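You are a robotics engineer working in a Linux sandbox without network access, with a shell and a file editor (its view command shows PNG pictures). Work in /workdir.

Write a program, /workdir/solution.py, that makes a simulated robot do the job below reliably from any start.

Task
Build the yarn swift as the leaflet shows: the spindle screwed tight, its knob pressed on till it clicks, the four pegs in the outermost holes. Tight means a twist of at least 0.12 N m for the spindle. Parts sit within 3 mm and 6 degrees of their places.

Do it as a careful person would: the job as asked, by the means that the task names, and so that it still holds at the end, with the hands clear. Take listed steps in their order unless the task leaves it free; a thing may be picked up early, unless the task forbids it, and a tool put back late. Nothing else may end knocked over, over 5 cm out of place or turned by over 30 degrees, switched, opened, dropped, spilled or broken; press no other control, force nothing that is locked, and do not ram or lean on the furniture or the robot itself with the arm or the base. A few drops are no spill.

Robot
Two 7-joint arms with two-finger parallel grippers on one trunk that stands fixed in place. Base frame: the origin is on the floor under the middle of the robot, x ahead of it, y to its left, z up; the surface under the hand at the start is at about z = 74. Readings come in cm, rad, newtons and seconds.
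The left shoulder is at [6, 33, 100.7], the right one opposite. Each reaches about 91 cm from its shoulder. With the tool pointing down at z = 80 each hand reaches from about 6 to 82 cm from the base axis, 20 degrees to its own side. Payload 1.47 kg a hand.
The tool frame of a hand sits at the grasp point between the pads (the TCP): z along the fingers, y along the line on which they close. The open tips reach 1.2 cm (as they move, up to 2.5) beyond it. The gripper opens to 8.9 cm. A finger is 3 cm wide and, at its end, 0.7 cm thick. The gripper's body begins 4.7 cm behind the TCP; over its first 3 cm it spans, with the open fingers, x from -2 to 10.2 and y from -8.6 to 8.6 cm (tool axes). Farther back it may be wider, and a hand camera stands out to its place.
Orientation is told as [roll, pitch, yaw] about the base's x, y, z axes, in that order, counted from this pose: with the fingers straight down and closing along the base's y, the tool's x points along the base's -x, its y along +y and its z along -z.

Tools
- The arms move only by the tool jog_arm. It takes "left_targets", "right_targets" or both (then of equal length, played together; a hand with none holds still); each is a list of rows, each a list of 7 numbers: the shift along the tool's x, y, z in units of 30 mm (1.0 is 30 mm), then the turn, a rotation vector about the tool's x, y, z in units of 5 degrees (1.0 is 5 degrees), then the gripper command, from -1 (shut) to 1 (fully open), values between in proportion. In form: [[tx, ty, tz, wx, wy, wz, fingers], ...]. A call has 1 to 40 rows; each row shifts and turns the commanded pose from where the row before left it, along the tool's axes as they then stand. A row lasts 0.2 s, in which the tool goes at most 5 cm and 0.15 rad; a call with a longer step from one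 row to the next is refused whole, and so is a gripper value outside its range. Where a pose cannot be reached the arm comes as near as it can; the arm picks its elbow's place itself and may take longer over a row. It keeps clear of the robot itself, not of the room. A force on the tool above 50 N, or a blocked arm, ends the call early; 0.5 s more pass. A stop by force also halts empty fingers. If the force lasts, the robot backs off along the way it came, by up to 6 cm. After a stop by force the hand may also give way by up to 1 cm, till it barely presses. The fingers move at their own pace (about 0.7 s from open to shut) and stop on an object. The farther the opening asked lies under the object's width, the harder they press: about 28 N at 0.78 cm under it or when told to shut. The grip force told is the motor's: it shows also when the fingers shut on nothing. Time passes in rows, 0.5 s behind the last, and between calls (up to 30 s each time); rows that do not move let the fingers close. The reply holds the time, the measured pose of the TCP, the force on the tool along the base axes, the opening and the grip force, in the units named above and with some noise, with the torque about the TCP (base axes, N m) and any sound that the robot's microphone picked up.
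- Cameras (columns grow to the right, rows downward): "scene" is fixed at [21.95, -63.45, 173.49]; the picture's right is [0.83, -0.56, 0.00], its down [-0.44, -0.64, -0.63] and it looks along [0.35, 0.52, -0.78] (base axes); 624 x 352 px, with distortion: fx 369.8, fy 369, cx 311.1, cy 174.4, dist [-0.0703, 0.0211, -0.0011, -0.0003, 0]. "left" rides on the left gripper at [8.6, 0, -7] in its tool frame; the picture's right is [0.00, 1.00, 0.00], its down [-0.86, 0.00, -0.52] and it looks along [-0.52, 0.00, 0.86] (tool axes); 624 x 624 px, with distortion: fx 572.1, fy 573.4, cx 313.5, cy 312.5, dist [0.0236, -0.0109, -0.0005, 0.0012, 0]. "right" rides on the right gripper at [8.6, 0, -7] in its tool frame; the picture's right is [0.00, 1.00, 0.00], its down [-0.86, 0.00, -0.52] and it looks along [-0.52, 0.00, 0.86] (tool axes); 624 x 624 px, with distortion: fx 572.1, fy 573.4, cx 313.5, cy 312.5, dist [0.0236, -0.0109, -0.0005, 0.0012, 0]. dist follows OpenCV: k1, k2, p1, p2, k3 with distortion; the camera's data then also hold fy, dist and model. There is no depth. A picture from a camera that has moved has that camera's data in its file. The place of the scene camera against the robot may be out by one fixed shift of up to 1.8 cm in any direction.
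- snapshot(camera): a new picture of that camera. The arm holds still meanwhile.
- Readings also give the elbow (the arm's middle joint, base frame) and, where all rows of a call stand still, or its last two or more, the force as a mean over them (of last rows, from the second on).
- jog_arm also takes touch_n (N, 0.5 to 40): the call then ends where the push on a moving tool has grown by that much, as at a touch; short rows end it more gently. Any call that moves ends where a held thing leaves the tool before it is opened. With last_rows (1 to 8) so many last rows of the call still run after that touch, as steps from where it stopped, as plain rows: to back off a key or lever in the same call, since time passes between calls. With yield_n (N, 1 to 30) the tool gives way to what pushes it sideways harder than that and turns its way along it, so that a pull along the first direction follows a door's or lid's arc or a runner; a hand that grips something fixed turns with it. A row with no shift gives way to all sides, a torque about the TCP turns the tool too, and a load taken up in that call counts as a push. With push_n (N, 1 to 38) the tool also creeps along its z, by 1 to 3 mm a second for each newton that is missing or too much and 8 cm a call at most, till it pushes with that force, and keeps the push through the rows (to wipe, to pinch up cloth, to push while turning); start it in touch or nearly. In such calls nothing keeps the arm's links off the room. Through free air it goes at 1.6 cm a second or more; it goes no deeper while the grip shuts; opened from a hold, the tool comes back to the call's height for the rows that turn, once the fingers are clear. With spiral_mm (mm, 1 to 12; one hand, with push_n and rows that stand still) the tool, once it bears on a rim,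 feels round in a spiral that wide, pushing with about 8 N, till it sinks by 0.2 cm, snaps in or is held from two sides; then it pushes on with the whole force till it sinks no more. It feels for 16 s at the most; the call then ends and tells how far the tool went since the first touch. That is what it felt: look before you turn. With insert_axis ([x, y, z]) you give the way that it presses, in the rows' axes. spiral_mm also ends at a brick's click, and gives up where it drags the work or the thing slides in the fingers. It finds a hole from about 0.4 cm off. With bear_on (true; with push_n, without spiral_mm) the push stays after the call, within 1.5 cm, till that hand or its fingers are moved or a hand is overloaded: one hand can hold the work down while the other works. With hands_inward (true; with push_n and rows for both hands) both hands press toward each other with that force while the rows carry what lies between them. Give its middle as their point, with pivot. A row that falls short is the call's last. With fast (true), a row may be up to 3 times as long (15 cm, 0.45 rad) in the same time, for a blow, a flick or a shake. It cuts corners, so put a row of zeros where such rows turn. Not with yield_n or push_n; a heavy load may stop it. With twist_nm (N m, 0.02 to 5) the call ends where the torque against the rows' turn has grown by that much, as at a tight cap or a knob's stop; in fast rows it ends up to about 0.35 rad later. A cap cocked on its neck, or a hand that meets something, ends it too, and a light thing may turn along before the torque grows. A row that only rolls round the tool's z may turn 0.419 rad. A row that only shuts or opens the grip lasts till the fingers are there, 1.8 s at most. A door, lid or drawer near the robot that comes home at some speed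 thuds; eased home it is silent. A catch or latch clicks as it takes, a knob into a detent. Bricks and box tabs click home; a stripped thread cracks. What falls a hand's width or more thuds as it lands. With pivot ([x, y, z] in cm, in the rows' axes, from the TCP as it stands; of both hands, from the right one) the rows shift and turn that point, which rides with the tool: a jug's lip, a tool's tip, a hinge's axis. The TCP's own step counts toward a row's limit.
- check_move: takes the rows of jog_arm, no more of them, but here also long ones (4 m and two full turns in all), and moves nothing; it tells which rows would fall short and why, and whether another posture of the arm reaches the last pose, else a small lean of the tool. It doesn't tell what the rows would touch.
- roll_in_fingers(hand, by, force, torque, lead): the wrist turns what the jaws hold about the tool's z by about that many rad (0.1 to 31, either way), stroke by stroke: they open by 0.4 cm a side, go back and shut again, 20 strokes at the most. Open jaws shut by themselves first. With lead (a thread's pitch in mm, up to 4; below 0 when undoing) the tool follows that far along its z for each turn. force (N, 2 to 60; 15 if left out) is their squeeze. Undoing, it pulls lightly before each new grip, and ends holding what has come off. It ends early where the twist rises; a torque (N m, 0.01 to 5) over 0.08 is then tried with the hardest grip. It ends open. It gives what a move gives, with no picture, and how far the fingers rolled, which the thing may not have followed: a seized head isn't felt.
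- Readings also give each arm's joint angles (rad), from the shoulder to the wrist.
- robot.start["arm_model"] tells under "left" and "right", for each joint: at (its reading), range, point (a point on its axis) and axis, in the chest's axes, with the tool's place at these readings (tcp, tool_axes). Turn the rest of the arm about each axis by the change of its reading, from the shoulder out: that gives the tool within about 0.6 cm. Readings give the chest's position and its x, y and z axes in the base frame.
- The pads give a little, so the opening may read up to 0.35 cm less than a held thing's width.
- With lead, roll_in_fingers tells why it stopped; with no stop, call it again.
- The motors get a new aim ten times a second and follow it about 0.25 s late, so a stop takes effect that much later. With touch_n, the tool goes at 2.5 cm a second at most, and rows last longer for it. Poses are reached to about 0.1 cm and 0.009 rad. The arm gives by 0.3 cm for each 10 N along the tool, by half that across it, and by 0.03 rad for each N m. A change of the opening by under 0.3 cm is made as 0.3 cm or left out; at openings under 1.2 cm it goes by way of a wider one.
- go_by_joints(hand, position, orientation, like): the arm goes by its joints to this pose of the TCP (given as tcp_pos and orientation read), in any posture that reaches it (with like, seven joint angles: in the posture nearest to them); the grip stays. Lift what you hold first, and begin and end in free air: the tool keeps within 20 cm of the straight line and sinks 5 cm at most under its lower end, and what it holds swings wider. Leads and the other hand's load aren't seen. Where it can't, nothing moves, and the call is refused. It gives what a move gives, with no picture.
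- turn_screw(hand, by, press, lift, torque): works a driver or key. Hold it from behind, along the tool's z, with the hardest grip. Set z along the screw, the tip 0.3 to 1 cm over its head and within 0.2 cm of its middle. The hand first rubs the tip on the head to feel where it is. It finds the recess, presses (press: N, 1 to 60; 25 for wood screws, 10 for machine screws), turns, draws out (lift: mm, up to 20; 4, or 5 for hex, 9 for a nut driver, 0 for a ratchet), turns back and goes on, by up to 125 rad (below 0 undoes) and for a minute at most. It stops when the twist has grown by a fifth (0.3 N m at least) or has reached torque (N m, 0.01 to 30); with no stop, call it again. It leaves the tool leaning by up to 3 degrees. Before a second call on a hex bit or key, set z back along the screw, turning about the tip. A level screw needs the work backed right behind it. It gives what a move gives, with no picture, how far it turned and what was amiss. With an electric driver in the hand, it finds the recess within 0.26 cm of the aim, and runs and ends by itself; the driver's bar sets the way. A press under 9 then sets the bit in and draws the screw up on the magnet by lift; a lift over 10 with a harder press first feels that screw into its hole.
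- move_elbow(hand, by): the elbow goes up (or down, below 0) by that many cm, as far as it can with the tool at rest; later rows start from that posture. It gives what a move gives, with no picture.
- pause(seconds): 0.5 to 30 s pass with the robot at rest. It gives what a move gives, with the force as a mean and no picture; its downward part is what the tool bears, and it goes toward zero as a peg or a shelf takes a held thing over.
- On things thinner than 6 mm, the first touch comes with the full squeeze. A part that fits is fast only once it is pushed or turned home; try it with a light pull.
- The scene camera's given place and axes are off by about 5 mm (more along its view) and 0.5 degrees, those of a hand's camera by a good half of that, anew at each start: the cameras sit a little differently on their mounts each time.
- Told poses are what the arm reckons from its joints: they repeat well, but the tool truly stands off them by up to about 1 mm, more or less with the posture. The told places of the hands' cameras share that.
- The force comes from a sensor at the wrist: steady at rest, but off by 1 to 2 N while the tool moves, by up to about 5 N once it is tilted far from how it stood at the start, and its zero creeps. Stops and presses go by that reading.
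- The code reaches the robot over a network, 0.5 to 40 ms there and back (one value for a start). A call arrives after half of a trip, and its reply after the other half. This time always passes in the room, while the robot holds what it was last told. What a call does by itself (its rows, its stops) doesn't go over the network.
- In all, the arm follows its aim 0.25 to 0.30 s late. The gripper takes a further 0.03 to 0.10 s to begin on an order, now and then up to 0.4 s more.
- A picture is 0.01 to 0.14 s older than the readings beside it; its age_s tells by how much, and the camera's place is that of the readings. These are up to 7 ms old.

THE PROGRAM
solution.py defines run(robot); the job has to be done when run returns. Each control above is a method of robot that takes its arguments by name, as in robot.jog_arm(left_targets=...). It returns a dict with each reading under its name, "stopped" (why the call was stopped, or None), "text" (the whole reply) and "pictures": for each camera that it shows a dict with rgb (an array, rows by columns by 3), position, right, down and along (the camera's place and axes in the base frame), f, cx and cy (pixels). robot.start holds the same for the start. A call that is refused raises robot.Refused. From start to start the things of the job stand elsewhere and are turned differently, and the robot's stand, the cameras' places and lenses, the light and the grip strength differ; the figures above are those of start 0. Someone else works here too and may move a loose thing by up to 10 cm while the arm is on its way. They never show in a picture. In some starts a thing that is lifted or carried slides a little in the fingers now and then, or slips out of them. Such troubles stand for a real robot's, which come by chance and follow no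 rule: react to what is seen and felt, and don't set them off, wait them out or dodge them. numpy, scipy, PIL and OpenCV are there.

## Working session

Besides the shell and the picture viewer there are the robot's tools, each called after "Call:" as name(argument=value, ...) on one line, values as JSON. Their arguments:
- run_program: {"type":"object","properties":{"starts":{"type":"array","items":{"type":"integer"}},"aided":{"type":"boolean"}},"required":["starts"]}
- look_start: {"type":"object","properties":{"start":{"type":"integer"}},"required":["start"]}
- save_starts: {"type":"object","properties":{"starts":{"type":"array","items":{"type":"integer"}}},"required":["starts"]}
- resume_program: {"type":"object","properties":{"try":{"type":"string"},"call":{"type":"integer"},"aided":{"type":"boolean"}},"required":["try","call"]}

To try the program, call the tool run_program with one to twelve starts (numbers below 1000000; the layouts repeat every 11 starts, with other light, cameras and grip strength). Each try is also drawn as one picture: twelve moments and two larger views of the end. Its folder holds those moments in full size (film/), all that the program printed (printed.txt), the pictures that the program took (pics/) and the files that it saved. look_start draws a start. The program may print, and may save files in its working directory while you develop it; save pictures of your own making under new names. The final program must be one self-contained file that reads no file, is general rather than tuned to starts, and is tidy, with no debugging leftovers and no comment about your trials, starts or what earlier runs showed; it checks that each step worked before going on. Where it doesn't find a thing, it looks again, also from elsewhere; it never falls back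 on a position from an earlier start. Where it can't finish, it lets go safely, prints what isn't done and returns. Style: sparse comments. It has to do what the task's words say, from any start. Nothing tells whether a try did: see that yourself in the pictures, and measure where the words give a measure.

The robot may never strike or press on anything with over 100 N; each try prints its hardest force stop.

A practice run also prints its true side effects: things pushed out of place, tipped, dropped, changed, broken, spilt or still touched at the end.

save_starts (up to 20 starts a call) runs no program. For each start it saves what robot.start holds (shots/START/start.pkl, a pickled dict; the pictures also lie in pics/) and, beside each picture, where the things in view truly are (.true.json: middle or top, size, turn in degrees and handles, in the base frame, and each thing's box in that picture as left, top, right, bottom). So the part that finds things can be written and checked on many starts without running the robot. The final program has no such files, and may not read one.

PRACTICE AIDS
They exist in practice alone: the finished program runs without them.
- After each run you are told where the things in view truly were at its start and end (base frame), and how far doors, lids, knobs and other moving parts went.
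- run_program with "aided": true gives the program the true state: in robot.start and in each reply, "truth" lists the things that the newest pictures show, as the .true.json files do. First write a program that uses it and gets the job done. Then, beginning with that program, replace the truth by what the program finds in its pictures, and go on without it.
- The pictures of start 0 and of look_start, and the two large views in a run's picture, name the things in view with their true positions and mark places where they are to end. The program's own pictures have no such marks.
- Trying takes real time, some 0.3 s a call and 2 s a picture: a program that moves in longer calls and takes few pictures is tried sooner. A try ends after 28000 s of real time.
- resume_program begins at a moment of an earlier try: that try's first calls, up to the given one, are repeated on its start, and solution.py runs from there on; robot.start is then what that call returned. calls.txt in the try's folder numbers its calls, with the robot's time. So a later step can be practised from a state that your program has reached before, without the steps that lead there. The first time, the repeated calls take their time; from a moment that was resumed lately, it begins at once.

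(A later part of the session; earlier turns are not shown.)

```bash
cd /workdir && cat src/h_cell* src/i_job*
```

```text
# ---------------------------------------------------------------- keeping track

PARTS = ["foot", "blue arm", "white arm", "cross foot", "peg", "peg", "peg", "peg", "washer", "hub disc", "knob",
         "crank grip", "spindle", "crank pin"]
ABOVE_PEGS = 85.3
SHIFT = [0.25, 0.25, 0.2, 1e-4, 1e-4, 1e-4]
IN_HAND = [0.1, 0.03, 0.1, 0.015, 0.05, 0.015]
IN_HOLE = [0.1, 0.1, 0.1, 0.04, 0.04, 0.02]


def overlooks(arm, swivel=0.0, distance=42):
    """Poses from which the arm's camera covers its half of the table."""
    for x, y in (70, 50), (70, 28), (70, 6), (45, 6), (45, 28), (45, 50):
        R = tool_axes(np.pi + swivel * arm.side, (25 if x > 50 else 10) * DEG)
        yield Pose([x, y * arm.side, BOARD_TOP] - R @ CAMERA([0, 0, distance]), R)


def showing(views, thing, others):
    """The views that show enough of the thing to judge it."""
    return [view for view in views if len(view.outline(thing, others)[0]) >
            min(150, 0.5 * len(thing.shape.contour(thing.pose.local(view.pose.p))[0]))]


def sweep(things, views, turns, about, shifts, others=()):
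    """The best score and motion of the things as one body, among all these turns about a point and shifts."""
    trials = []
    for R in turns:
        motion = Pose().turned(R, about)
        moved = [thing.at(motion @ thing.pose) for thing in things]
        scores = merit(sum(evidence(thing, shifts, view, moved + list(others)) for thing in moved for view in views))
        trials.append((scores.max(), motion.moved(shifts[np.argmax(scores)])))
    return max(trials, key=lambda trial: trial[0])


def move(things, motion):
    for thing in things:
        thing.pose = motion @ thing.pose


def grid(one, other, reach, step):
    steps = np.arange(-round(reach / step), round(reach / step) + 1) * step
    return np.array([a * one + b * other for a in steps for b in steps])


class Cell:
    """The two arms and what is known of the things on the table."""

    def __init__(self, robot):
        self.robot, self.reading = robot, robot.start
        self.arms = [Arm(self, name) for name in ("left", "right")]
        self.parts = [Thing(kind, Pose([*TABLE_MIDDLE, TABLE])) for kind in PARTS]
        self.things, self.lost, self.refuted = [], list(self.parts), []
        self.foot = self.parts[0]
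        self.base, self.rotor = [self.foot], []

    @property
    def free(self):
        """The parts that lie about."""
        taken = self.base + self.rotor + [arm.held for arm in self.arms]
        return [thing for thing in self.things if thing.loose and thing not in taken]

    def make_way_for(self, arm):
        for other in self.arms:
            if other is not arm and other.pose.gap(other.rest)[0] > 5:
                other.glide(other.rest)

    def lose(self, thing):
        self.things.remove(thing)
        self.lost.append(thing)

    def survey(self):
        for arm in self.arms:
            arm.jump(arm.rest)
        views = []
        for arm in self.arms:
            pictures = []
            for pose in overlooks(arm):
                arm.travel(pose, OPEN)
                pictures.append(arm.picture())
                if len(pictures) == 1:
                    fingers = [arm.view(pictures[0])]
                    for opening in 6.6, 4.4, 2.2:
                        arm.fingers(opening)
                        fingers.append(arm.view())
                    arm.mount = camera_mount(fingers)
            arm.tint = white_balance([arm.view(picture) for picture in pictures])
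            views += [arm.view(picture) for picture in pictures]
        self.things += find_board(views)
        register(views, self.things)
        self.seek(views, SURE)
        self.search(views)

    def seek(self, views, least):
        """Takes the lost parts back among the known things as far as the pictures show them."""
        for thing in list(self.lost):
            if thing.station and thing.station.entry and self.on_station(thing, views) > least:
                self.lost.remove(thing)
                self.things.append(thing)
        for kind in sorted({thing.kind for thing in self.lost}, key=PARTS.index):
            wanted = [thing for thing in self.lost if thing.kind == kind]
            for found in find(kind, views, self.things, len(wanted), least, self.refuted):
                thing = min(wanted, key=lambda thing: norm(thing.middle - found.middle))
                thing.pose, thing.entry, thing.station = found.pose, 0.0, None
                wanted.remove(thing)
                self.lost.remove(thing)
                self.things.append(thing)

    def search(self, views=()):
        """Looks for the lost parts, first around their last places, then all over the table and from other sides."""
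        views = list(views)
        for swivel, distance in [(0.0, 42)][len(views):] + [(0.7, 36), (-0.7, 39)]:
            spots = [(arm, pose) for arm in self.arms for pose in overlooks(arm, swivel, distance)
                     if self.lost and arm.reaches(*stack([pose]), self.things)[0] and arm.room([pose], self.things)[0] > 1]
            spots.sort(key=lambda spot: norm(spot[1](CAMERA([0, 0, distance])) - self.lost[0].middle))
            for batch in spots[:3], spots[3:]:
                if not self.lost:
                    return
                for arm, pose in sorted(batch, key=lambda spot: spot[0].name):
                    arm.travel(pose, OPEN)
                    views.append(arm.view())
                    register(views[-1:], self.things)
                self.review(views[-len(batch):])
                self.seek(views, SURE)
            self.seek(views, LIKELY)
        if self.lost:
            raise Trouble(f"the {self.lost[0].kind} is nowhere to be seen")

    def on_station(self, thing, views):
        """Fits a part to the pictures on the way into its station; returns how well they agree."""
        station, others = thing.station, [other for other in self.things if other is not thing]
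        trial = thing.at(station.pose)
        trial.pose = best_shift(trial, np.arange(0, station.entry + 0.3, 0.1)[:, None] * Z, views, others)[1]
        fit([trial], views, IN_HOLE, (8, 5, 3), others)
        quality = agreement(trial, views, others)
        if quality > LIKELY:
            thing.pose, thing.entry = trial.pose, max(station.mouth[2] - trial.pose.p[2], 0.01)
        return quality

    def follow_swift(self, views):
        """Brings the base, which may slide, and the rotor, which turns on it, up to date."""
        for group, play in (self.base, 0.3), (self.rotor, 0.005):
            if self.foot not in self.things or not group:
                return
            hub, others = self.foot.pose.p, [thing for thing in self.things if thing not in group]
            fit(group, views, [play, play, 0.005, 1e-4, 1e-4, 0.05], others=self.things, frame=Pose(hub))
            scores = [agreement(thing, seeing, self.things) for thing in group[:2]
                      if (seeing := showing(views, thing, self.things))]
            if scores and max(scores) < 0.45:
                span, shifts = (45, grid(X, Y, 11, 0.35)) if group is self.base else (90, np.zeros((1, 3)))
                turns = [turn(Z * yaw * DEG) for yaw in np.arange(-span, span + 1, 1.5)]
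                score, motion = sweep(group[:2], views, turns, hub, shifts, others if group is self.rotor else ())
                if score > LIKELY:
                    move(group, motion)
                    fit(group, views, [play, play, 0.005, 1e-4, 1e-4, 0.05], others=self.things, frame=Pose(self.foot.pose.p))
            if group is self.base:
                move(self.rotor, Pose(self.foot.pose.p - hub))

    def review(self, views, focus=None):
        """Checks the things in view against the pictures; those that are not where they were count as lost."""
        self.follow_swift(views)
        for thing in self.free:
            seeing = views if thing is focus else showing(views, thing, self.things)
            if seeing and (thing is focus or agreement(thing, seeing, self.things) < 0.4):
                before = thing.at(thing.pose)
                quality = self.on_station(thing, seeing) if thing.entry else settled(thing, seeing, self.things)
                if quality < (0.4 if thing is focus else LIKELY):
                    thing.pose = before.pose
                    self.refuted.append(before)
                    self.lose(thing)

    def check_hold(self, arm, view):
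        """Corrects how the part sits in the fingers by the picture, and blanks the part out of it."""
        thing = arm.held.at(view.tool @ arm.hold)
        pads = view.tool @ Pose([0, 0, finger_reach(arm.span) - 0.7])
        fit([thing], [view], IN_HAND, (8, 5, 3), frame=pads)
        if agreement(thing, [view]) < 0.45:
            turns = [turn(pads.R[:, 1] * tilt * DEG) for tilt in range(-45, 46, 3)]
            trial = thing.at(thing.pose)
            move([trial], sweep([trial], [view], turns, pads.p, grid(pads.R[:, 0], pads.axis, 2, 0.12))[1])
            fit([trial], [view], IN_HAND, (8, 5, 3), frame=pads)
            thing = max(thing, trial, key=lambda each: agreement(each, [view]) - 0.1 * (each is trial))
        arm.hold = view.tool.inv() @ thing.pose
        view.open = view.open * (1 - cv2.dilate(view.silhouettes([thing]), disc(4)))

    def correct(self, arm, views, things, slack, reaches, window=None):
        """Shifts the arm's reckoning, and the views with it, so that the things lie where they are known to."""
        copies = [thing.at(thing.pose) for thing in things]
        others = copies + [thing for thing in self.things if thing not in things and thing is not arm.held]
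        point = arm.pose.p if window is None else window
        parts = views if window is None else [view.around(window, 3.0) for view in views]
        shift = point - fit(copies, parts, slack, reaches, others, Pose(point))(point)
        arm.offset = arm.offset + shift
        for view in views:
            view.pose = view.pose.moved(shift)

    def beside(self, arm, hover, opening):
        """A pose for a second picture: to one side of the hover pose, and higher than a standing peg."""
        things, poses = [thing for thing in self.things if thing is not arm.held], []
        balls = arm.balls(None if arm.held else round(opening, 1))
        for side, up in itertools.product((8, -8, 5, -5), (0, 3)):
            pose = hover.back(2).moved(side * hover.R[:, 1])
            while (pose(balls[:, :3])[:, 2] - balls[:, 3]).min() < ABOVE_PEGS:
                pose = pose.back(0.5).moved(0.15 * Z)
            poses.append(pose.back(up))
        p, R = stack(poses)
        costs = strain(arm, p, R) + np.repeat([0, 0, 1.5, 1.5], 2) + np.tile([0, 0.7], 4) + 0.01 * norm(p - arm.pose.p)
        costs[(clearance(placed(balls, p, R), balls[:, 3], things) < 1.2) | ~arm.reaches(p, R, things)] = np.inf
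        return poses[np.argmin(costs)] if np.isfinite(costs.min()) else hover.back(3)

    def inspect(self, arm, poses, opening=None, focus=None):
        """Takes pictures from the poses and brings the arm's reckoning and the things up to date with them."""
        views = []
        for pose in poses:
            arm.travel(pose, opening)
            views.append(arm.view())
            if arm.held:
                self.check_hold(arm, views[-1])
        arm.offset = np.zeros(3)
        self.correct(arm, views, [thing for thing in self.things if thing is not arm.held], SHIFT, (14, 9, 6, 4, 3))
        self.review(views, focus)
        self.seek(views, SURE)
        return views


# ---------------------------------------------------------------- the job

PROBES = [np.zeros(3)] + [radius * heading(i * np.pi / 3 + radius) for radius in (0.17, 0.32) for i in (0, 3, 1, 4, 2, 5)]


def liking(marks):
    """A cost for tool poses close to marked ones: (arm, pose, cost) each."""
    def favour(arm, p, R):
        return sum(cost * ((norm(p - pose.p) < 0.8) & (np.sum(R * pose.R, (1, 2)) > 2.975))
                   for other, pose, cost in marks if other is arm)
    return favour


class Builder(Cell):
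    def take(self, route, failed):
        """Picks the part up; returns the arm and the station to bring it to, or None if it has to be planned anew."""
        thing, looked = route.thing, []
        for _ in range(5):
            choice = route.first_move(liking(failed + looked))
            if choice is None:
                return self.unblock(route)
            arm, tool, grip, station = choice
            width, hover = route.grips.widths[grip], tool.back(HOVER)
            if looked and looked[0][0] is arm and looked[0][1].gap(tool) @ np.array([1, 8]) < 2.2:
                break
            self.inspect(arm, [self.beside(arm, hover, width + SPARE), hover], width + SPARE, thing)
            if self.lost:
                return None
            looked = [(arm, tool, -1.5)]
        else:
            raise Trouble(f"the {thing.kind} does not keep still")
        failed.append((arm, tool, 1.5))
        if abs(arm.opening - width - SPARE) > 0.05:
            arm.fingers(width + SPARE)
        arm.settle(hover, 0.08)
        for _ in range(2):
            if arm.feel(tool, 3.5):
                if norm(arm.pose.p - tool.p) > 0.4:
                    raise Trouble(f"the fingers met something on their way to the {thing.kind}")
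                arm.run([arm.pose.moved(0.1 * Z)])
                break
            if norm(arm.pose.p - tool.p) < 0.05:
                break
        arm.fingers(0)
        if abs(arm.read("width") - width) > 0.2 + 0.05 * width:
            arm.fingers(width + SPARE)
            raise Trouble(f"the fingers did not close on the {thing.kind} as planned")
        arm.held, arm.span = thing, width
        arm.hold = route.grips.poses[grip].inv().moved(arm.pose.local(tool.p) * [1, 0, 1])
        lift, thing.entry, thing.station = thing.entry + 2.5, 0.0, None
        if arm.feel(arm.pose.moved(lift * Z), 8, 0.5):
            self.release(arm)
            raise Trouble(f"the {thing.kind} does not come free")
        return arm, station

    def stance(self, arm, station, favour=None):
        """The cost and the tool's pose for setting the held part down at the station."""
        grips = Grips([arm.hold.inv()], [arm.span], [0])
        stances = Stances([arm], arm.held, grips, station.pose, station.entry, self.things, favour)
        return stances.costs[0, 0], stances.tool(0, 0)

    def leave(self, arm, station):
        """Sets the held part down at the station and looks whether it stays there."""
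        thing, looked, above = arm.held, [], (station.entry + 1.0) * Z
        for _ in range(4):
            cost, tool = self.stance(arm, station, liking(looked))
            if not np.isfinite(cost) or self.in_the_way(thing.at(station.pose), 0.1, thing):
                raise Trouble(f"there is no room to set the {thing.kind} down")
            if looked and looked[0][1].gap(tool) @ np.array([1, 8]) < 2.2:
                break
            views = self.inspect(arm, [self.beside(arm, tool.moved(above), None), tool.moved(above)])
            near = [other for other in self.things if other is not thing and
                    other.shape.distance(other.pose.local(station.mouth)) < 2]
            if near:
                self.correct(arm, views, near, [0.1, 0.1, 0.06] + SHIFT[3:], (6, 4, 3), station.mouth)
            looked = [(arm, tool, -3.0)]
        thing.station = station
        self.insert(arm, tool, station.entry)
        self.release(arm)
        thing.entry = station.entry
        self.inspect(arm, [arm.pose], focus=thing)

    def insert(self, arm, seat, entry):
        """Lowers the held part until it bears; where it bears on a rim, feels for the hole around that place."""
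        height = entry + 0.35
        for probe in PROBES:
            arm.settle(seat.moved(probe + height * Z))
            arm.feel(seat.moved(probe - 0.3 * Z), 3, 0.25)
            left = arm.pose.p[2] - seat.p[2]
            if left < 0.25 or not entry and left < 0.6:
                return
            height = left + 0.35
            arm.run([arm.pose.moved(0.35 * Z)])
        arm.feel(arm.pose.moved((entry + 1 - left) * Z), 8)
        raise Trouble(f"the {arm.held.kind} does not go in")

    def release(self, arm):
        arm.held = None
        arm.fingers(arm.span + SPARE)
        arm.run(line(arm.pose, arm.pose.back(HOVER), 1.0))

    def in_the_way(self, ghost, margin, apart=None):
        return [thing for thing in self.free if thing is not apart and thing is not ghost and
                thing.pose(thing.shape.points)[:, 2].max() > ghost.pose.p[2] - 0.3 and footprint_gap(ghost, thing) < margin]

    def unblock(self, route):
        """Moves aside a part that keeps the hands from the route's part."""
        thing = route.thing
        neighbours = sorted((other for other in self.free if other is not thing and other not in self.moving),
                            key=lambda other: min(footprint_gap(thing.at(pose), other) for pose in (thing.pose, route.goals[0].pose)))
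        for count in range(1, min(len(neighbours), 4) + 1):
            for aside in [neighbours[count - 1:count], neighbours[:count]][:count]:
                if Route(self.arms, thing, route.goals, [other for other in self.things if other not in aside]).first_move():
                    return self.park(aside[-1])
        raise Trouble(f"no way was found to handle the {thing.kind}")

    def park(self, thing):
        self.bring(thing, waypoints(thing, self.things))

    def sits(self, thing, station):
        off = thing.pose.p - station.pose.p
        if not station.entry:
            return thing.station is station
        return norm(off[:2]) < 0.3 and off[2] < 0.28 and angle(thing.pose.axis, station.pose.axis) < 6 * DEG

    def recover(self):
        """Empties and clears the hands, and finds what is lost."""
        for arm in self.arms:
            if arm.held:
                stations = waypoints(arm.held, self.things)
                costs = [self.stance(arm, station)[0] + station.cost for station in stations]
                if not np.isfinite(min(costs, default=np.inf)):
                    raise Trouble(f"there is no place to put the {arm.held.kind} down")
                self.leave(arm, stations[np.argmin(costs)])
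        self.search()

    def bring(self, thing, goals):
        """Moves a part until the pictures show it at one of the goals."""
        route, failed, troubles = None, [], []
        self.moving.append(thing)
        for _ in range(14):
            try:
                self.recover()
                if any(self.sits(thing, goal) for goal in goals):
                    return self.moving.remove(thing)
                if len(goals) == 1:
                    self.clear(thing, goals[0])
                route = route or Route(self.arms, thing, goals, self.things)
                taken = self.take(route, failed)
                if taken:
                    self.leave(*taken)
                else:
                    route = None
            except Trouble as trouble:
                route = None
                troubles.append(str(trouble))
                print(f"Trying again: {trouble}.")
                if len(troubles) > 5:
                    break
        raise Trouble(f"the {thing.kind} could not be brought to its place")

    def clear(self, part, goal):
        """Parks the parts that are where this one is to go, or that it would put out of reach."""
        ghost, others = part.at(goal.pose), [thing for thing in self.things if thing is not part]
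        for thing in self.free:
            gap = footprint_gap(ghost, thing)
            if thing not in self.moving and gap < 6 and not part.shape.round:
                grips = grips_of(thing.kind)
                now, then = ((Stances(self.arms, thing, grips, thing.pose, thing.entry, room).costs + grips.costs).min()
                             for room in (others, others + [ghost]))
                if gap < 0.7 or then > now + 2:
                    self.park(thing)
            elif thing not in self.moving and thing in self.in_the_way(ghost, 0.5):
                self.park(thing)

    def mount(self, thing, station, group):
        self.bring(thing, [station])
        thing.pose = station.pose
        group.append(thing)

    def tighten(self, spindle):
        """Runs the spindle down by its collar, stroke by stroke, and proves the twist with a slow last stroke."""
        def natural(arm):
            reach = self.foot.pose.p - arm.chain.shoulder
            return np.pi + np.arctan2(reach[1], reach[0])

        def collar(yaw):
            return Pose(self.foot.pose.p + 5.35 * Z, tool_axes(natural(arm) + yaw))

        def stroke(count, step, twist):
            arm.settle(collar(2.1), 0.06)
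            arm.fingers(0)
            if abs(arm.read("width") - 3.0) > 0.35:
                raise Trouble("the fingers did not close on the spindle's collar")
            path = [arm.pose @ level([0, 0, 0], step * (i + 1)) for i in range(count)]
            stopped = arm.follow(path, push_n=7, twist_nm=twist)
            arm.fingers(4.6)
            arm.run([collar(yaw) for yaw in np.linspace(wrap(arm.pose.yaw - collar(0).yaw), 2.1, 32)[1:]])
            return "torque" in (stopped or "")

        arm = min(self.arms, key=lambda each: norm(self.foot.pose.p - each.chain.shoulder))
        for _ in range(4):
            hover = collar(2.1).back(HOVER)
            self.inspect(arm, [self.beside(arm, hover, 4.6), hover], 4.6, spindle)
            if spindle not in self.things or not self.sits(spindle, spindle.station):
                raise Trouble("the spindle does not stand in its hole")
            if arm.feel(collar(2.1)):
                raise Trouble("the fingers met something on their way to the collar")
            tight = any(stroke(35, 0.12, 0.09) for _ in range(12)) and stroke(40, 0.0175, 0.19)
            arm.run(line(arm.pose, hover))
            spindle.station = Station(self.foot, Pose([0, 0, 0.4]), 2.0)
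            self.inspect(arm, [arm.pose], focus=spindle)
            if tight and self.sits(spindle, spindle.station):
                spindle.pose = spindle.station.pose
                return self.base.append(spindle)
        raise Trouble("the spindle did not screw tight")

    def press(self, knob, seat):
        """Presses the knob with the shut fingertips until it clicks."""
        grips = Grips([Pose([0, 0, 2.3 + finger_reach(0)], tool_axes(0))], [0.0], [0])
        for force in 30, 40, 40:
            stances = Stances(self.arms, knob, grips, seat.pose, 1.0, self.things)
            best = np.argmin(stances.costs[:, 0])
            arm, tool = self.arms[best], stances.tool(best, 0)
            self.inspect(arm, [tool.back(3)], 0.0, knob)
            arm.settle(tool.back(1.4))
            arm.feel(tool, 3)
            arm.follow(line(arm.pose, tool.back(-1.6), 0.07), touch_n=force)
            clicked = "click" in self.reading["text"]
            arm.run(line(arm.pose, tool.back(HOVER)))
            if clicked:
                return
        raise Trouble("the knob did not click")

    def build(self):
        self.moving = []
        self.survey()
        foot, blue, white, cross_foot, *pegs, washer, hub_disc, knob, crank_grip, spindle, crank_pin = self.parts
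        if np.sin(foot.pose.yaw) > 0:
            foot.pose = foot.pose @ level([0, 0, 0], np.pi)
        self.mount(cross_foot, Station(foot, level([0, 0, 0], np.pi / 2), 2.4), self.base)
        self.bring(spindle, [Station(foot, Pose([0, 0, 1.15]), 1.25)])
        self.tighten(spindle)
        self.mount(washer, Station(spindle, Pose([0, 0, 3.3]), 4.4), self.base)
        self.mount(blue, Station(spindle, level([0, 0, 4.1], np.pi / 4), 3.6), self.rotor)
        self.mount(white, Station(blue, level([0, 0, 0], -np.pi / 2), 3.6), self.rotor)
        self.mount(hub_disc, Station(spindle, Pose([0, 0, 5.9]), 1.8), self.base)
        self.bring(knob, [Station(spindle, Pose([0, 0, 7.2]), 0.5)])
        seat = Station(spindle, Pose([0, 0, 6.7]), 1.0)
        knob.station = seat
        self.press(knob, seat)
        knob.pose = seat.pose
        self.base.append(knob)
        for bar, side in (white, -1), (white, 1), (blue, 1), (blue, -1):
            hole = Station(bar, Pose([side * PEG_HOLE, 0, 0.3]), 1.5)
            peg = min((peg for peg in pegs if peg not in self.rotor), key=lambda peg: self.effort(peg, hole))
            self.mount(peg, hole, self.rotor)
        self.mount(crank_pin, Station(white, Pose([CRANK_HOLE, 0, 0.3]), 1.5), self.rotor)
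        self.mount(crank_grip, Station(crank_pin, Pose([0, 0, 2.1]), 4.1), self.rotor)
        self.make_way_for(None)

    def effort(self, thing, goal):
        route = Route(self.arms, thing, [goal], self.things)
        route.widened = True
        route.first_move()
        return min(route.cost, FAIR + HOP) - 0.01 * thing.pose.p[1] + 5 * (thing.pose.axis[2] < 0.9)


def run(robot):
    builder = Builder(robot)
    try:
        builder.build()
    except Trouble as trouble:
        print(f"Not done: {trouble}.")
```

```bash
cd /workdir && cat dev/build.py dev/wrap.py dev/restore.py dev/rp.py dev/e1.py dev/t12.py dev/lib.py; ls runs; ls runs/019_start18 | head -20; ls runs/019_start18/pics | wc -l
```

```text
import glob,sys,pickle,base64
args=sys.argv[1:]
s=''.join(open(f).read() for f in sorted(glob.glob('/workdir/src/*.py')))
for f in args:
    if ':' in f:
        run,n=map(int,f.split(':')); d=glob.glob(f'/workdir/runs/{run:03d}_*')[0]
        st=[x for x in pickle.load(open(d+'/states.pkl','rb')) if x['n']<=n][-1]; print('state',st['n'],st['tag'])
        s+=open('/workdir/dev/restore.py').read()+open('/workdir/dev/model1.py').read()+f'''
import base64
_ST=pickle.loads(base64.b64decode({base64.b64encode(pickle.dumps(st))!r}))
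def resumed(robot):
    _S['n']={n}; _S['pics']=50
    robot.start=dict(robot.pause(seconds=0.5),arm_model=MODEL)
    return restore(Builder(robot),_ST)
'''
    else: s+=open(f'/workdir/dev/{f}.py').read()
compile(s,'solution.py','exec'); open('/workdir/solution.py','w').write(s); print(len(s.splitlines()),'lines')


# ================= dev wrapper =================
import pickle, time, traceback
np.set_printoptions(precision=2, suppress=True, linewidth=200)
_L = open('log.txt', 'w'); _REC = []; _S = dict(n=0, truth={}, t0=time.time(), pics=0)
NAMES={'cross foot':'cross foot','glide washer':'washer','blue swift arm':'blue arm','white swift arm':'white arm','hub disc':'hub disc','skein peg':'peg','crank pin':'crank pin','crank grip':'crank grip','spindle':'spindle','spindle knob':'knob','swift foot':'foot'}
def _log(*a): print(f"#{_S['n']} {time.time()-_S['t0']:.0f}s", *a, file=_L, flush=True)
def _tr(thing):
    c = [t for t in _S.get('last') or [] if NAMES.get(t['name']) == thing.kind]
    if not c: return ''
    t = min(c, key=lambda t: norm(t['centre'] - thing.middle))
    return f" |err {thing.middle - t['centre']} tilt {angle(thing.pose.axis, Z)/DEG:.1f}/{t['tilt']}" + ('' if thing.shape.round else f" dyaw {wrap(thing.pose.yaw/DEG - t['yaw'], 180):.1f}")
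class _Robot:
    def __init__(s, r): s.r, s.start, s.Refused = r, r.start, r.Refused
    def __getattr__(s, name):
        def f(**k):
            r = getattr(s.r, name)(**k); _S['n'] += 1
            if name == 'snapshot':
                _S['last'] = r.get('truth'); _S['pics'] += 1
                for t in r.get('truth') or []:
                    key = t['name']; old = _S['truth'].setdefault(key, [])
                    if not any(norm(np.array(t['centre']) - c) < 1.0 for c in old): old.append(np.array(t['centre'])); _S['pics'] > 18 and _log('   truth', key, t['centre'], 'tilt', t['tilt'])
            else:
                h = k.get('hand') or ('left' if 'left_targets' in k else 'right')
                opts = {a: b for a, b in k.items() if a.endswith('_n') or a.endswith('_nm')}
                snd = {a: b for a, b in r.items() if 'sound' in a.lower() and b}
                if r['stopped'] or opts or snd or _S.get('verbose'):
                    _log('    ', name, h, len(k.get(h + '_targets', [])), opts, (r['stopped'] or '')[:60], 'p', np.array(r[h + '_tcp_pos']), 'F', np.array(r[h + '_contact_force']), 'T', np.round(r[h + '_torque'], 3).tolist(), 'w', r[h + '_width'], snd or '')
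                for word in ('click', 'thud', 'crack'):
                    if word in r['text']: _log('    TEXT', r['text'][max(0, r['text'].index(word) - 60):r['text'].index(word) + 40].replace('\n', ' '))
            return r
        return f
def _wrap(cls, name, before=None, after=None):
    old = getattr(cls, name)
    def f(*a, **k):
        x = before and before(*a, **k)
        try: r = old(*a, **k)
        except Trouble as t:
            if not hasattr(t, 'seen'): t.seen = 1; _log('TROUBLE in', name, ':', t)
            raise
        after and after(r, x, *a, **k)
        return r
    setattr(cls, name, f)
def _state(c):
    ix = lambda t: c.parts.index(t)
    return dict(n=_S['n'], fixed=[(t.kind, t.pose.p, t.pose.R) for t in c.things if not t.loose], parts=[(t.pose.p, t.pose.R, t.entry, t.station and (t.station.support.kind, t.station.support.pose.p, t.station.local.p, t.station.local.R, t.station.entry)) for t in c.parts], lost=[ix(t) for t in c.lost], base=[ix(t) for t in c.base], rotor=[ix(t) for t in c.rotor],
        arms=[dict(mount=(a.mount.p, a.mount.R), tint=a.tint, offset=a.offset, opening=a.opening, span=a.span, width=a.width, held=a.held and ix(a.held), hold=a.hold and (a.hold.p, a.hold.R)) for a in c.arms])
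def _rec(c, tag): _REC.append(dict(_state(c), tag=tag)); pickle.dump(_REC, open('states.pkl', 'wb'))
def _lean(t): return f"lean{angle(t.axis,-Z)/DEG:.0f}{'u' if t.R[2,0]>0 else 'd'} yaw{np.arctan2(-t.R[1,0],-t.R[0,0])/DEG:.0f}"
def _after_inspect(views, x, c, arm, poses, opening=None, focus=None):
    _rec(c, 'inspect')
    _log('  inspect', arm.name, len(poses), 'offset', arm.offset, (f"{focus.kind} q{agreement(focus, views, c.things):.2f} at {focus.middle}" + _tr(focus)) if focus else 'foot' + _tr(c.foot), 'LOST ' + str([t.kind for t in c.lost]) if c.lost else '')
def _before_hold(c, arm, view): return arm.hold, view.open
def _after_hold(r, x, c, arm, view):
    m = arm.held.shape.middle; d = turn_of(arm.hold.R @ x[0].R.T) / DEG; v = copy.copy(view); v.open = x[1]; t = arm.held.at(view.tool @ arm.hold)
    _log('  hold', arm.held.kind, 'mid', arm.hold(m) - x[0](m), 'origin', arm.hold.p - x[0].p, 'rot', d.round(1), f'q{agreement(t, [v]):.2f}', _tr(t))
_wrap(Cell, 'inspect', None, _after_inspect)
_wrap(Cell, 'check_hold', _before_hold, _after_hold)
_wrap(Cell, 'correct', lambda c, arm, *a: arm.offset, lambda r, x, c, arm, v, t, s, re, w=None: w is not None and _log('  aim shift', arm.offset - x))
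_wrap(Cell, 'lose', lambda c, t: _log('  LOSE', t.kind, t.middle))
_wrap(Cell, 'seek', lambda c, v, l: list(c.lost), lambda r, x, c, v, l: [_log('  FOUND', t.kind, t.middle, f'tilt {angle(t.pose.axis, Z)/DEG:.0f} q{agreement(t, v, c.things):.2f}') for t in x if t not in c.lost])
_wrap(Cell, 'survey', None, lambda r, x, c: _rec(c, 'survey'))
_wrap(Route, 'first_move', None, lambda r, x, ro, f=None: f and _log('  plan', ro.thing.kind, r and f"{ro.cost:.1f} {r[0].name} w{ro.grips.widths[r[2]]} c{ro.grips.costs[r[2]]:.1f} {_lean(r[1])} -> {r[3].support.kind} {'goal' if r[3] in ro.goals else 'via'}"))
_wrap(Builder, 'bring', lambda c, t, g: (_log('BRING', t.kind, t.middle, len(g)), _rec(c, 'bring ' + t.kind)))
_wrap(Builder, 'take', None, lambda r, x, c, ro, f: r and _log('  taken w', r[0].read('width'), 'grip', r[0].read('grasp_force')))
_wrap(Builder, 'leave', lambda c, a, s: None)
_wrap(Builder, 'insert', lambda c, arm, seat, e: _log('  insert', _lean(seat), 'told seat', seat.p - arm.offset), lambda r, x, c, arm, seat, e: _log('  inserted off', arm.pose.p - seat.p))
_wrap(Builder, 'tighten', lambda c, t: (_log('TIGHTEN'), _rec(c, 'tighten')))
_wrap(Builder, 'press', lambda c, *a: (_log('PRESS'), _rec(c, 'press')))
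_run = run
def run(robot):
    try: _run(_Robot(robot))
    except Exception: print(traceback.format_exc()[-1200:]); _log(traceback.format_exc())
    _log('END', 'pics', _S['pics'], 'cpu', round(time.process_time())); print('calls', _S['n'], 'real', round(time.time() - _S['t0']), 'cpu', round(time.process_time()))


def restore(c, st):
    c.things[:] = [Thing(k, Pose(p, R), False) for k, p, R in st['fixed']]
    c.lost[:] = [c.parts[i] for i in st['lost']]
    for t, (p, R, e, s) in zip(c.parts, st['parts']):
        t.pose, t.entry = Pose(p, R), e
        if t not in c.lost: c.things.append(t)
    for t, (p, R, e, s) in zip(c.parts, st['parts']):
        if s: t.station = Station(min([o for o in c.things + c.lost if o.kind == s[0]], key=lambda o: norm(o.pose.p - s[1])), Pose(s[2], s[3]), s[4])
    c.base[:], c.rotor[:] = [c.parts[i] for i in st['base']], [c.parts[i] for i in st['rotor']]
    for a, d in zip(c.arms, st['arms']):
        a.mount, a.tint, a.offset, a.opening, a.span = Pose(*d['mount']), np.array(d['tint']), np.array(d['offset']), d['opening'], d['span']
        a.held, a.hold = (None if d['held'] is None else c.parts[d['held']]), d['hold'] and Pose(*d['hold'])
    c.moving = []
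    return c
import json
exec(open('/workdir/dev/lib.py').read()); exec(open('/workdir/dev/model1.py').read()); exec(open('/workdir/dev/restore.py').read())
class FakeRobot:
    start={'chest position':[0,0,100.71],'chest axes':np.eye(3).tolist(),'arm_model':MODEL}
    for h in('left','right'): start.update({h+'_tcp_pos':[50,0,100],h+'_orientation':[0,0,0],h+'_width':8.9})
class Rp:
    def __init__(s,run):
        s.dir=glob.glob(f'/workdir/runs/{run:03d}_*')[0] if isinstance(run,int) else run; s.S=pickle.load(open(s.dir+'/states.pkl','rb'))
        F=sorted((int(os.path.basename(f).split('_')[0]),f[:-5]) for f in glob.glob(s.dir+'/pics/*.json') if 'scene' not in f and 'true' not in f)
        F=[f for k,f in F if k]; N=[int(l.split()[0]) for l in open(s.dir+'/calls.txt') if 'snapshot' in l]
        s.pics=dict(zip(N[::-1],F[::-1])); len(N)!=len(F) and print('pics',len(N),len(F))
    def state(s,n): return [x for x in s.S if x['n']<=n][-1]
    def cell(s,n): return restore(Builder(FakeRobot),s.state(n))
    def view(s,n,shift=False):
        f=s.pics[n]; d=json.load(open(f+'.json')); d['rgb']=cv2.imread(f+'.png')[...,::-1]
        st=[x for x in s.S if x['n']>=n][0]; a=st['arms'][f.endswith('right')]
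        v=View(d,a['width'],Pose(*a['mount']),a['tint']); v.hand=int(f.endswith('right'))
        if shift: v.pose=v.pose.moved(a['offset'])
        return v
def drawm(v,things,s=1,box=None):
    w=copy.copy(v); w.image=v.image*np.where(v.open[...,None]>0,1,np.float32([.75,.75,1]))+np.where(v.open[...,None]>0,0,np.float32([0,0,25]))
    return draw(w,things,s,box)
def _run(robot):
    c=resumed(robot); a=c.arms[0]; np.set_printoptions(precision=3)
    st=Station(c.parts[12],level([0,0,4.1],np.pi/4),3.6)
    seat=c.stance(a,st,liking([(a,a.pose.moved(-4.6*Z),-3)]))[1]
    def raw(shift,n=1,still=0,**o):
        s=np.array(shift,float)@a.pose.R/3/n
        return a.call('jog_arm',left_targets=[[*map(float,s),0,0,0,-1]]*n+[[0,0,0,0,0,0,-1]]*still,**o)
    p0=a.pose.p; cmd=np.zeros(3)
    for sh,n,o in [([0,0,2],2,{}),([0,0,-1.5],2,{}),([0,0,1.5],2,{}),([0,0,-1.5],6,dict(touch_n=3)),([.1,0,0],1,{}),([.1,0,0],1,{}),([-.1,0,0],1,{}),([-.1,0,0],1,{}),([0,.1,0],1,{}),([0,-.1,0],1,{}),([0,0,-.5],2,dict(touch_n=3))]:
        raw(sh,n,**o); cmd=cmd+sh; e=[a.pose.p-p0-cmd]
        for t in (0.6,2): a.call('pause',seconds=t); e.append(a.pose.p-p0-cmd)
        _log('MOVE',sh,*e)
    def rep(tag): _log(tag,'off',a.pose.p-seat.p,'F',a.read('contact_force'),'T',a.read('torque'),'|',c.reading['stopped'])
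    def hold():
        h=a.hold; t=a.held.at(None); v=a.view(); t.pose=v.tool@h; fit([t],[v],[.3,.05,.3,.02,.2,.02],(16,10,6,3),frame=v.tool@Pose([0,0,1.8]))
        n=v.tool.inv()@t.pose; _log('   HOLD',n.p-h.p,turn_of(n.R@h.R.T)/DEG,_tr(c.foot))
    centre=np.array([-.11,-.05,0])
    for k,(mode,d) in enumerate([('push',0),('push',2),('wiggle',4),('wiggle',1),('spiral',3),('spiral',5)]):
        aim=seat.moved(centre+.13*heading(d*1.05))
        a.settle(aim.moved(2.95*Z)); a.feel(aim.moved(1.9*Z),2.5,.2); rep(f'== {mode} touch')
        if a.pose.p[2]-seat.p[2]>2.2:
            if mode=='push': a.feel(a.pose.moved(-.7*Z),7,.1)
            if mode=='wiggle':
                q=a.pose; a.follow([q.moved(.17*min(i/3,1)*heading(i*1.05)-.035*i*Z) for i in range(1,14)]+[q.moved(-.6*Z)],touch_n=7)
            if mode=='spiral': a.follow([],3,push_n=4,spiral_mm=3); _log(c.reading['text'][-400:])
            rep('   then'); hold()
        if a.pose.p[2]-seat.p[2]<2.3: centre=(a.pose.p-seat.p)*[1,1,0]
        a.run(line(a.pose,a.pose.moved((3-a.pose.p[2]+seat.p[2])*Z)))
exec(open('/workdir/dev/rp.py').read())
R=Rp(19); ims=[]
for n,m in((73,73),(79,79),(181,181),(301,303),(375,377),(327,327)):
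    c=R.cell(m); v=R.view(n,True); a=c.arms[v.hand]
    if a.held: a.held.pose=v.tool.moved(a.offset)@a.hold
    ims.append(drawm(v,c.things))
cv2.imwrite('v/a.png',tile(ims,3))
import glob,pickle,sys,time,os
for _f in sorted(glob.glob('/workdir/src/*.py')): exec(compile(open(_f).read(),_f,'exec'))
np.set_printoptions(precision=2,suppress=True,linewidth=170)
def load(s):
    log=pickle.load(open(f'/workdir/data/sv/{s}.pkl','rb'))
    for l in log: l['pic']['rgb']=cv2.imdecode(l['pic']['rgb'],1); l['tool']=Pose(*l['tool'])
    return log
NAMES={'cross foot':'cross foot','glide washer':'washer','blue swift arm':'blue arm','white swift arm':'white arm','hub disc':'hub disc','skein peg':'peg','crank pin':'crank pin','crank grip':'crank grip','spindle':'spindle','spindle knob':'knob','swift foot':'foot','swift work board':'board','swift leaflet':'leaflet'}
def truth_of(log):
    T={}
    for l in log:
        for t in l['truth'] or []: T[t['name'],tuple(t['centre'])]=t
    return list(T.values())
def draw(view,things,s=1,box=None):
    im=np.ascontiguousarray(np.clip(view.image[...,::-1],0,255).astype(np.uint8)); x0=y0=0
    if box is not None: x0,y0,w,h=box; im=im[y0:y0+h,x0:x0+w]
    im=cv2.resize(im,None,fx=s,fy=s,interpolation=cv2.INTER_CUBIC)
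    for t in things:
        i,sil,uv,n=view.outline(t,things)
        for u,k in zip(uv,sil): cv2.circle(im,tuple(np.round(((u-[x0,y0]+.5)*s-.5)*16).astype(int)),12,(0,255,0) if k else (0,0,255),-1,cv2.LINE_AA,4)
    return im
def tile(ims,cols):
    ims=list(ims)+[ims[0]*0]*(-len(ims)%cols)
    return np.vstack([np.hstack(ims[i:i+cols]) for i in range(0,len(ims),cols)])
002_start1
003_start0
004_start0
005_start1
006_start1
007_start1
007_start10
007_start12
008_start1
009_start1
010_start1
011_start1
012_start1
013_start1
014_start1
015_start1
016_start1
017_start11
018_start12
018_start13
018_start14
018_start15
018_start16
018_start17
018_start18
018_start19
018_start20
018_start21
019_start18
020_start18
calls.txt
film
film.png
log.txt
pics
printed.txt
solution.py
states.pkl
180
```

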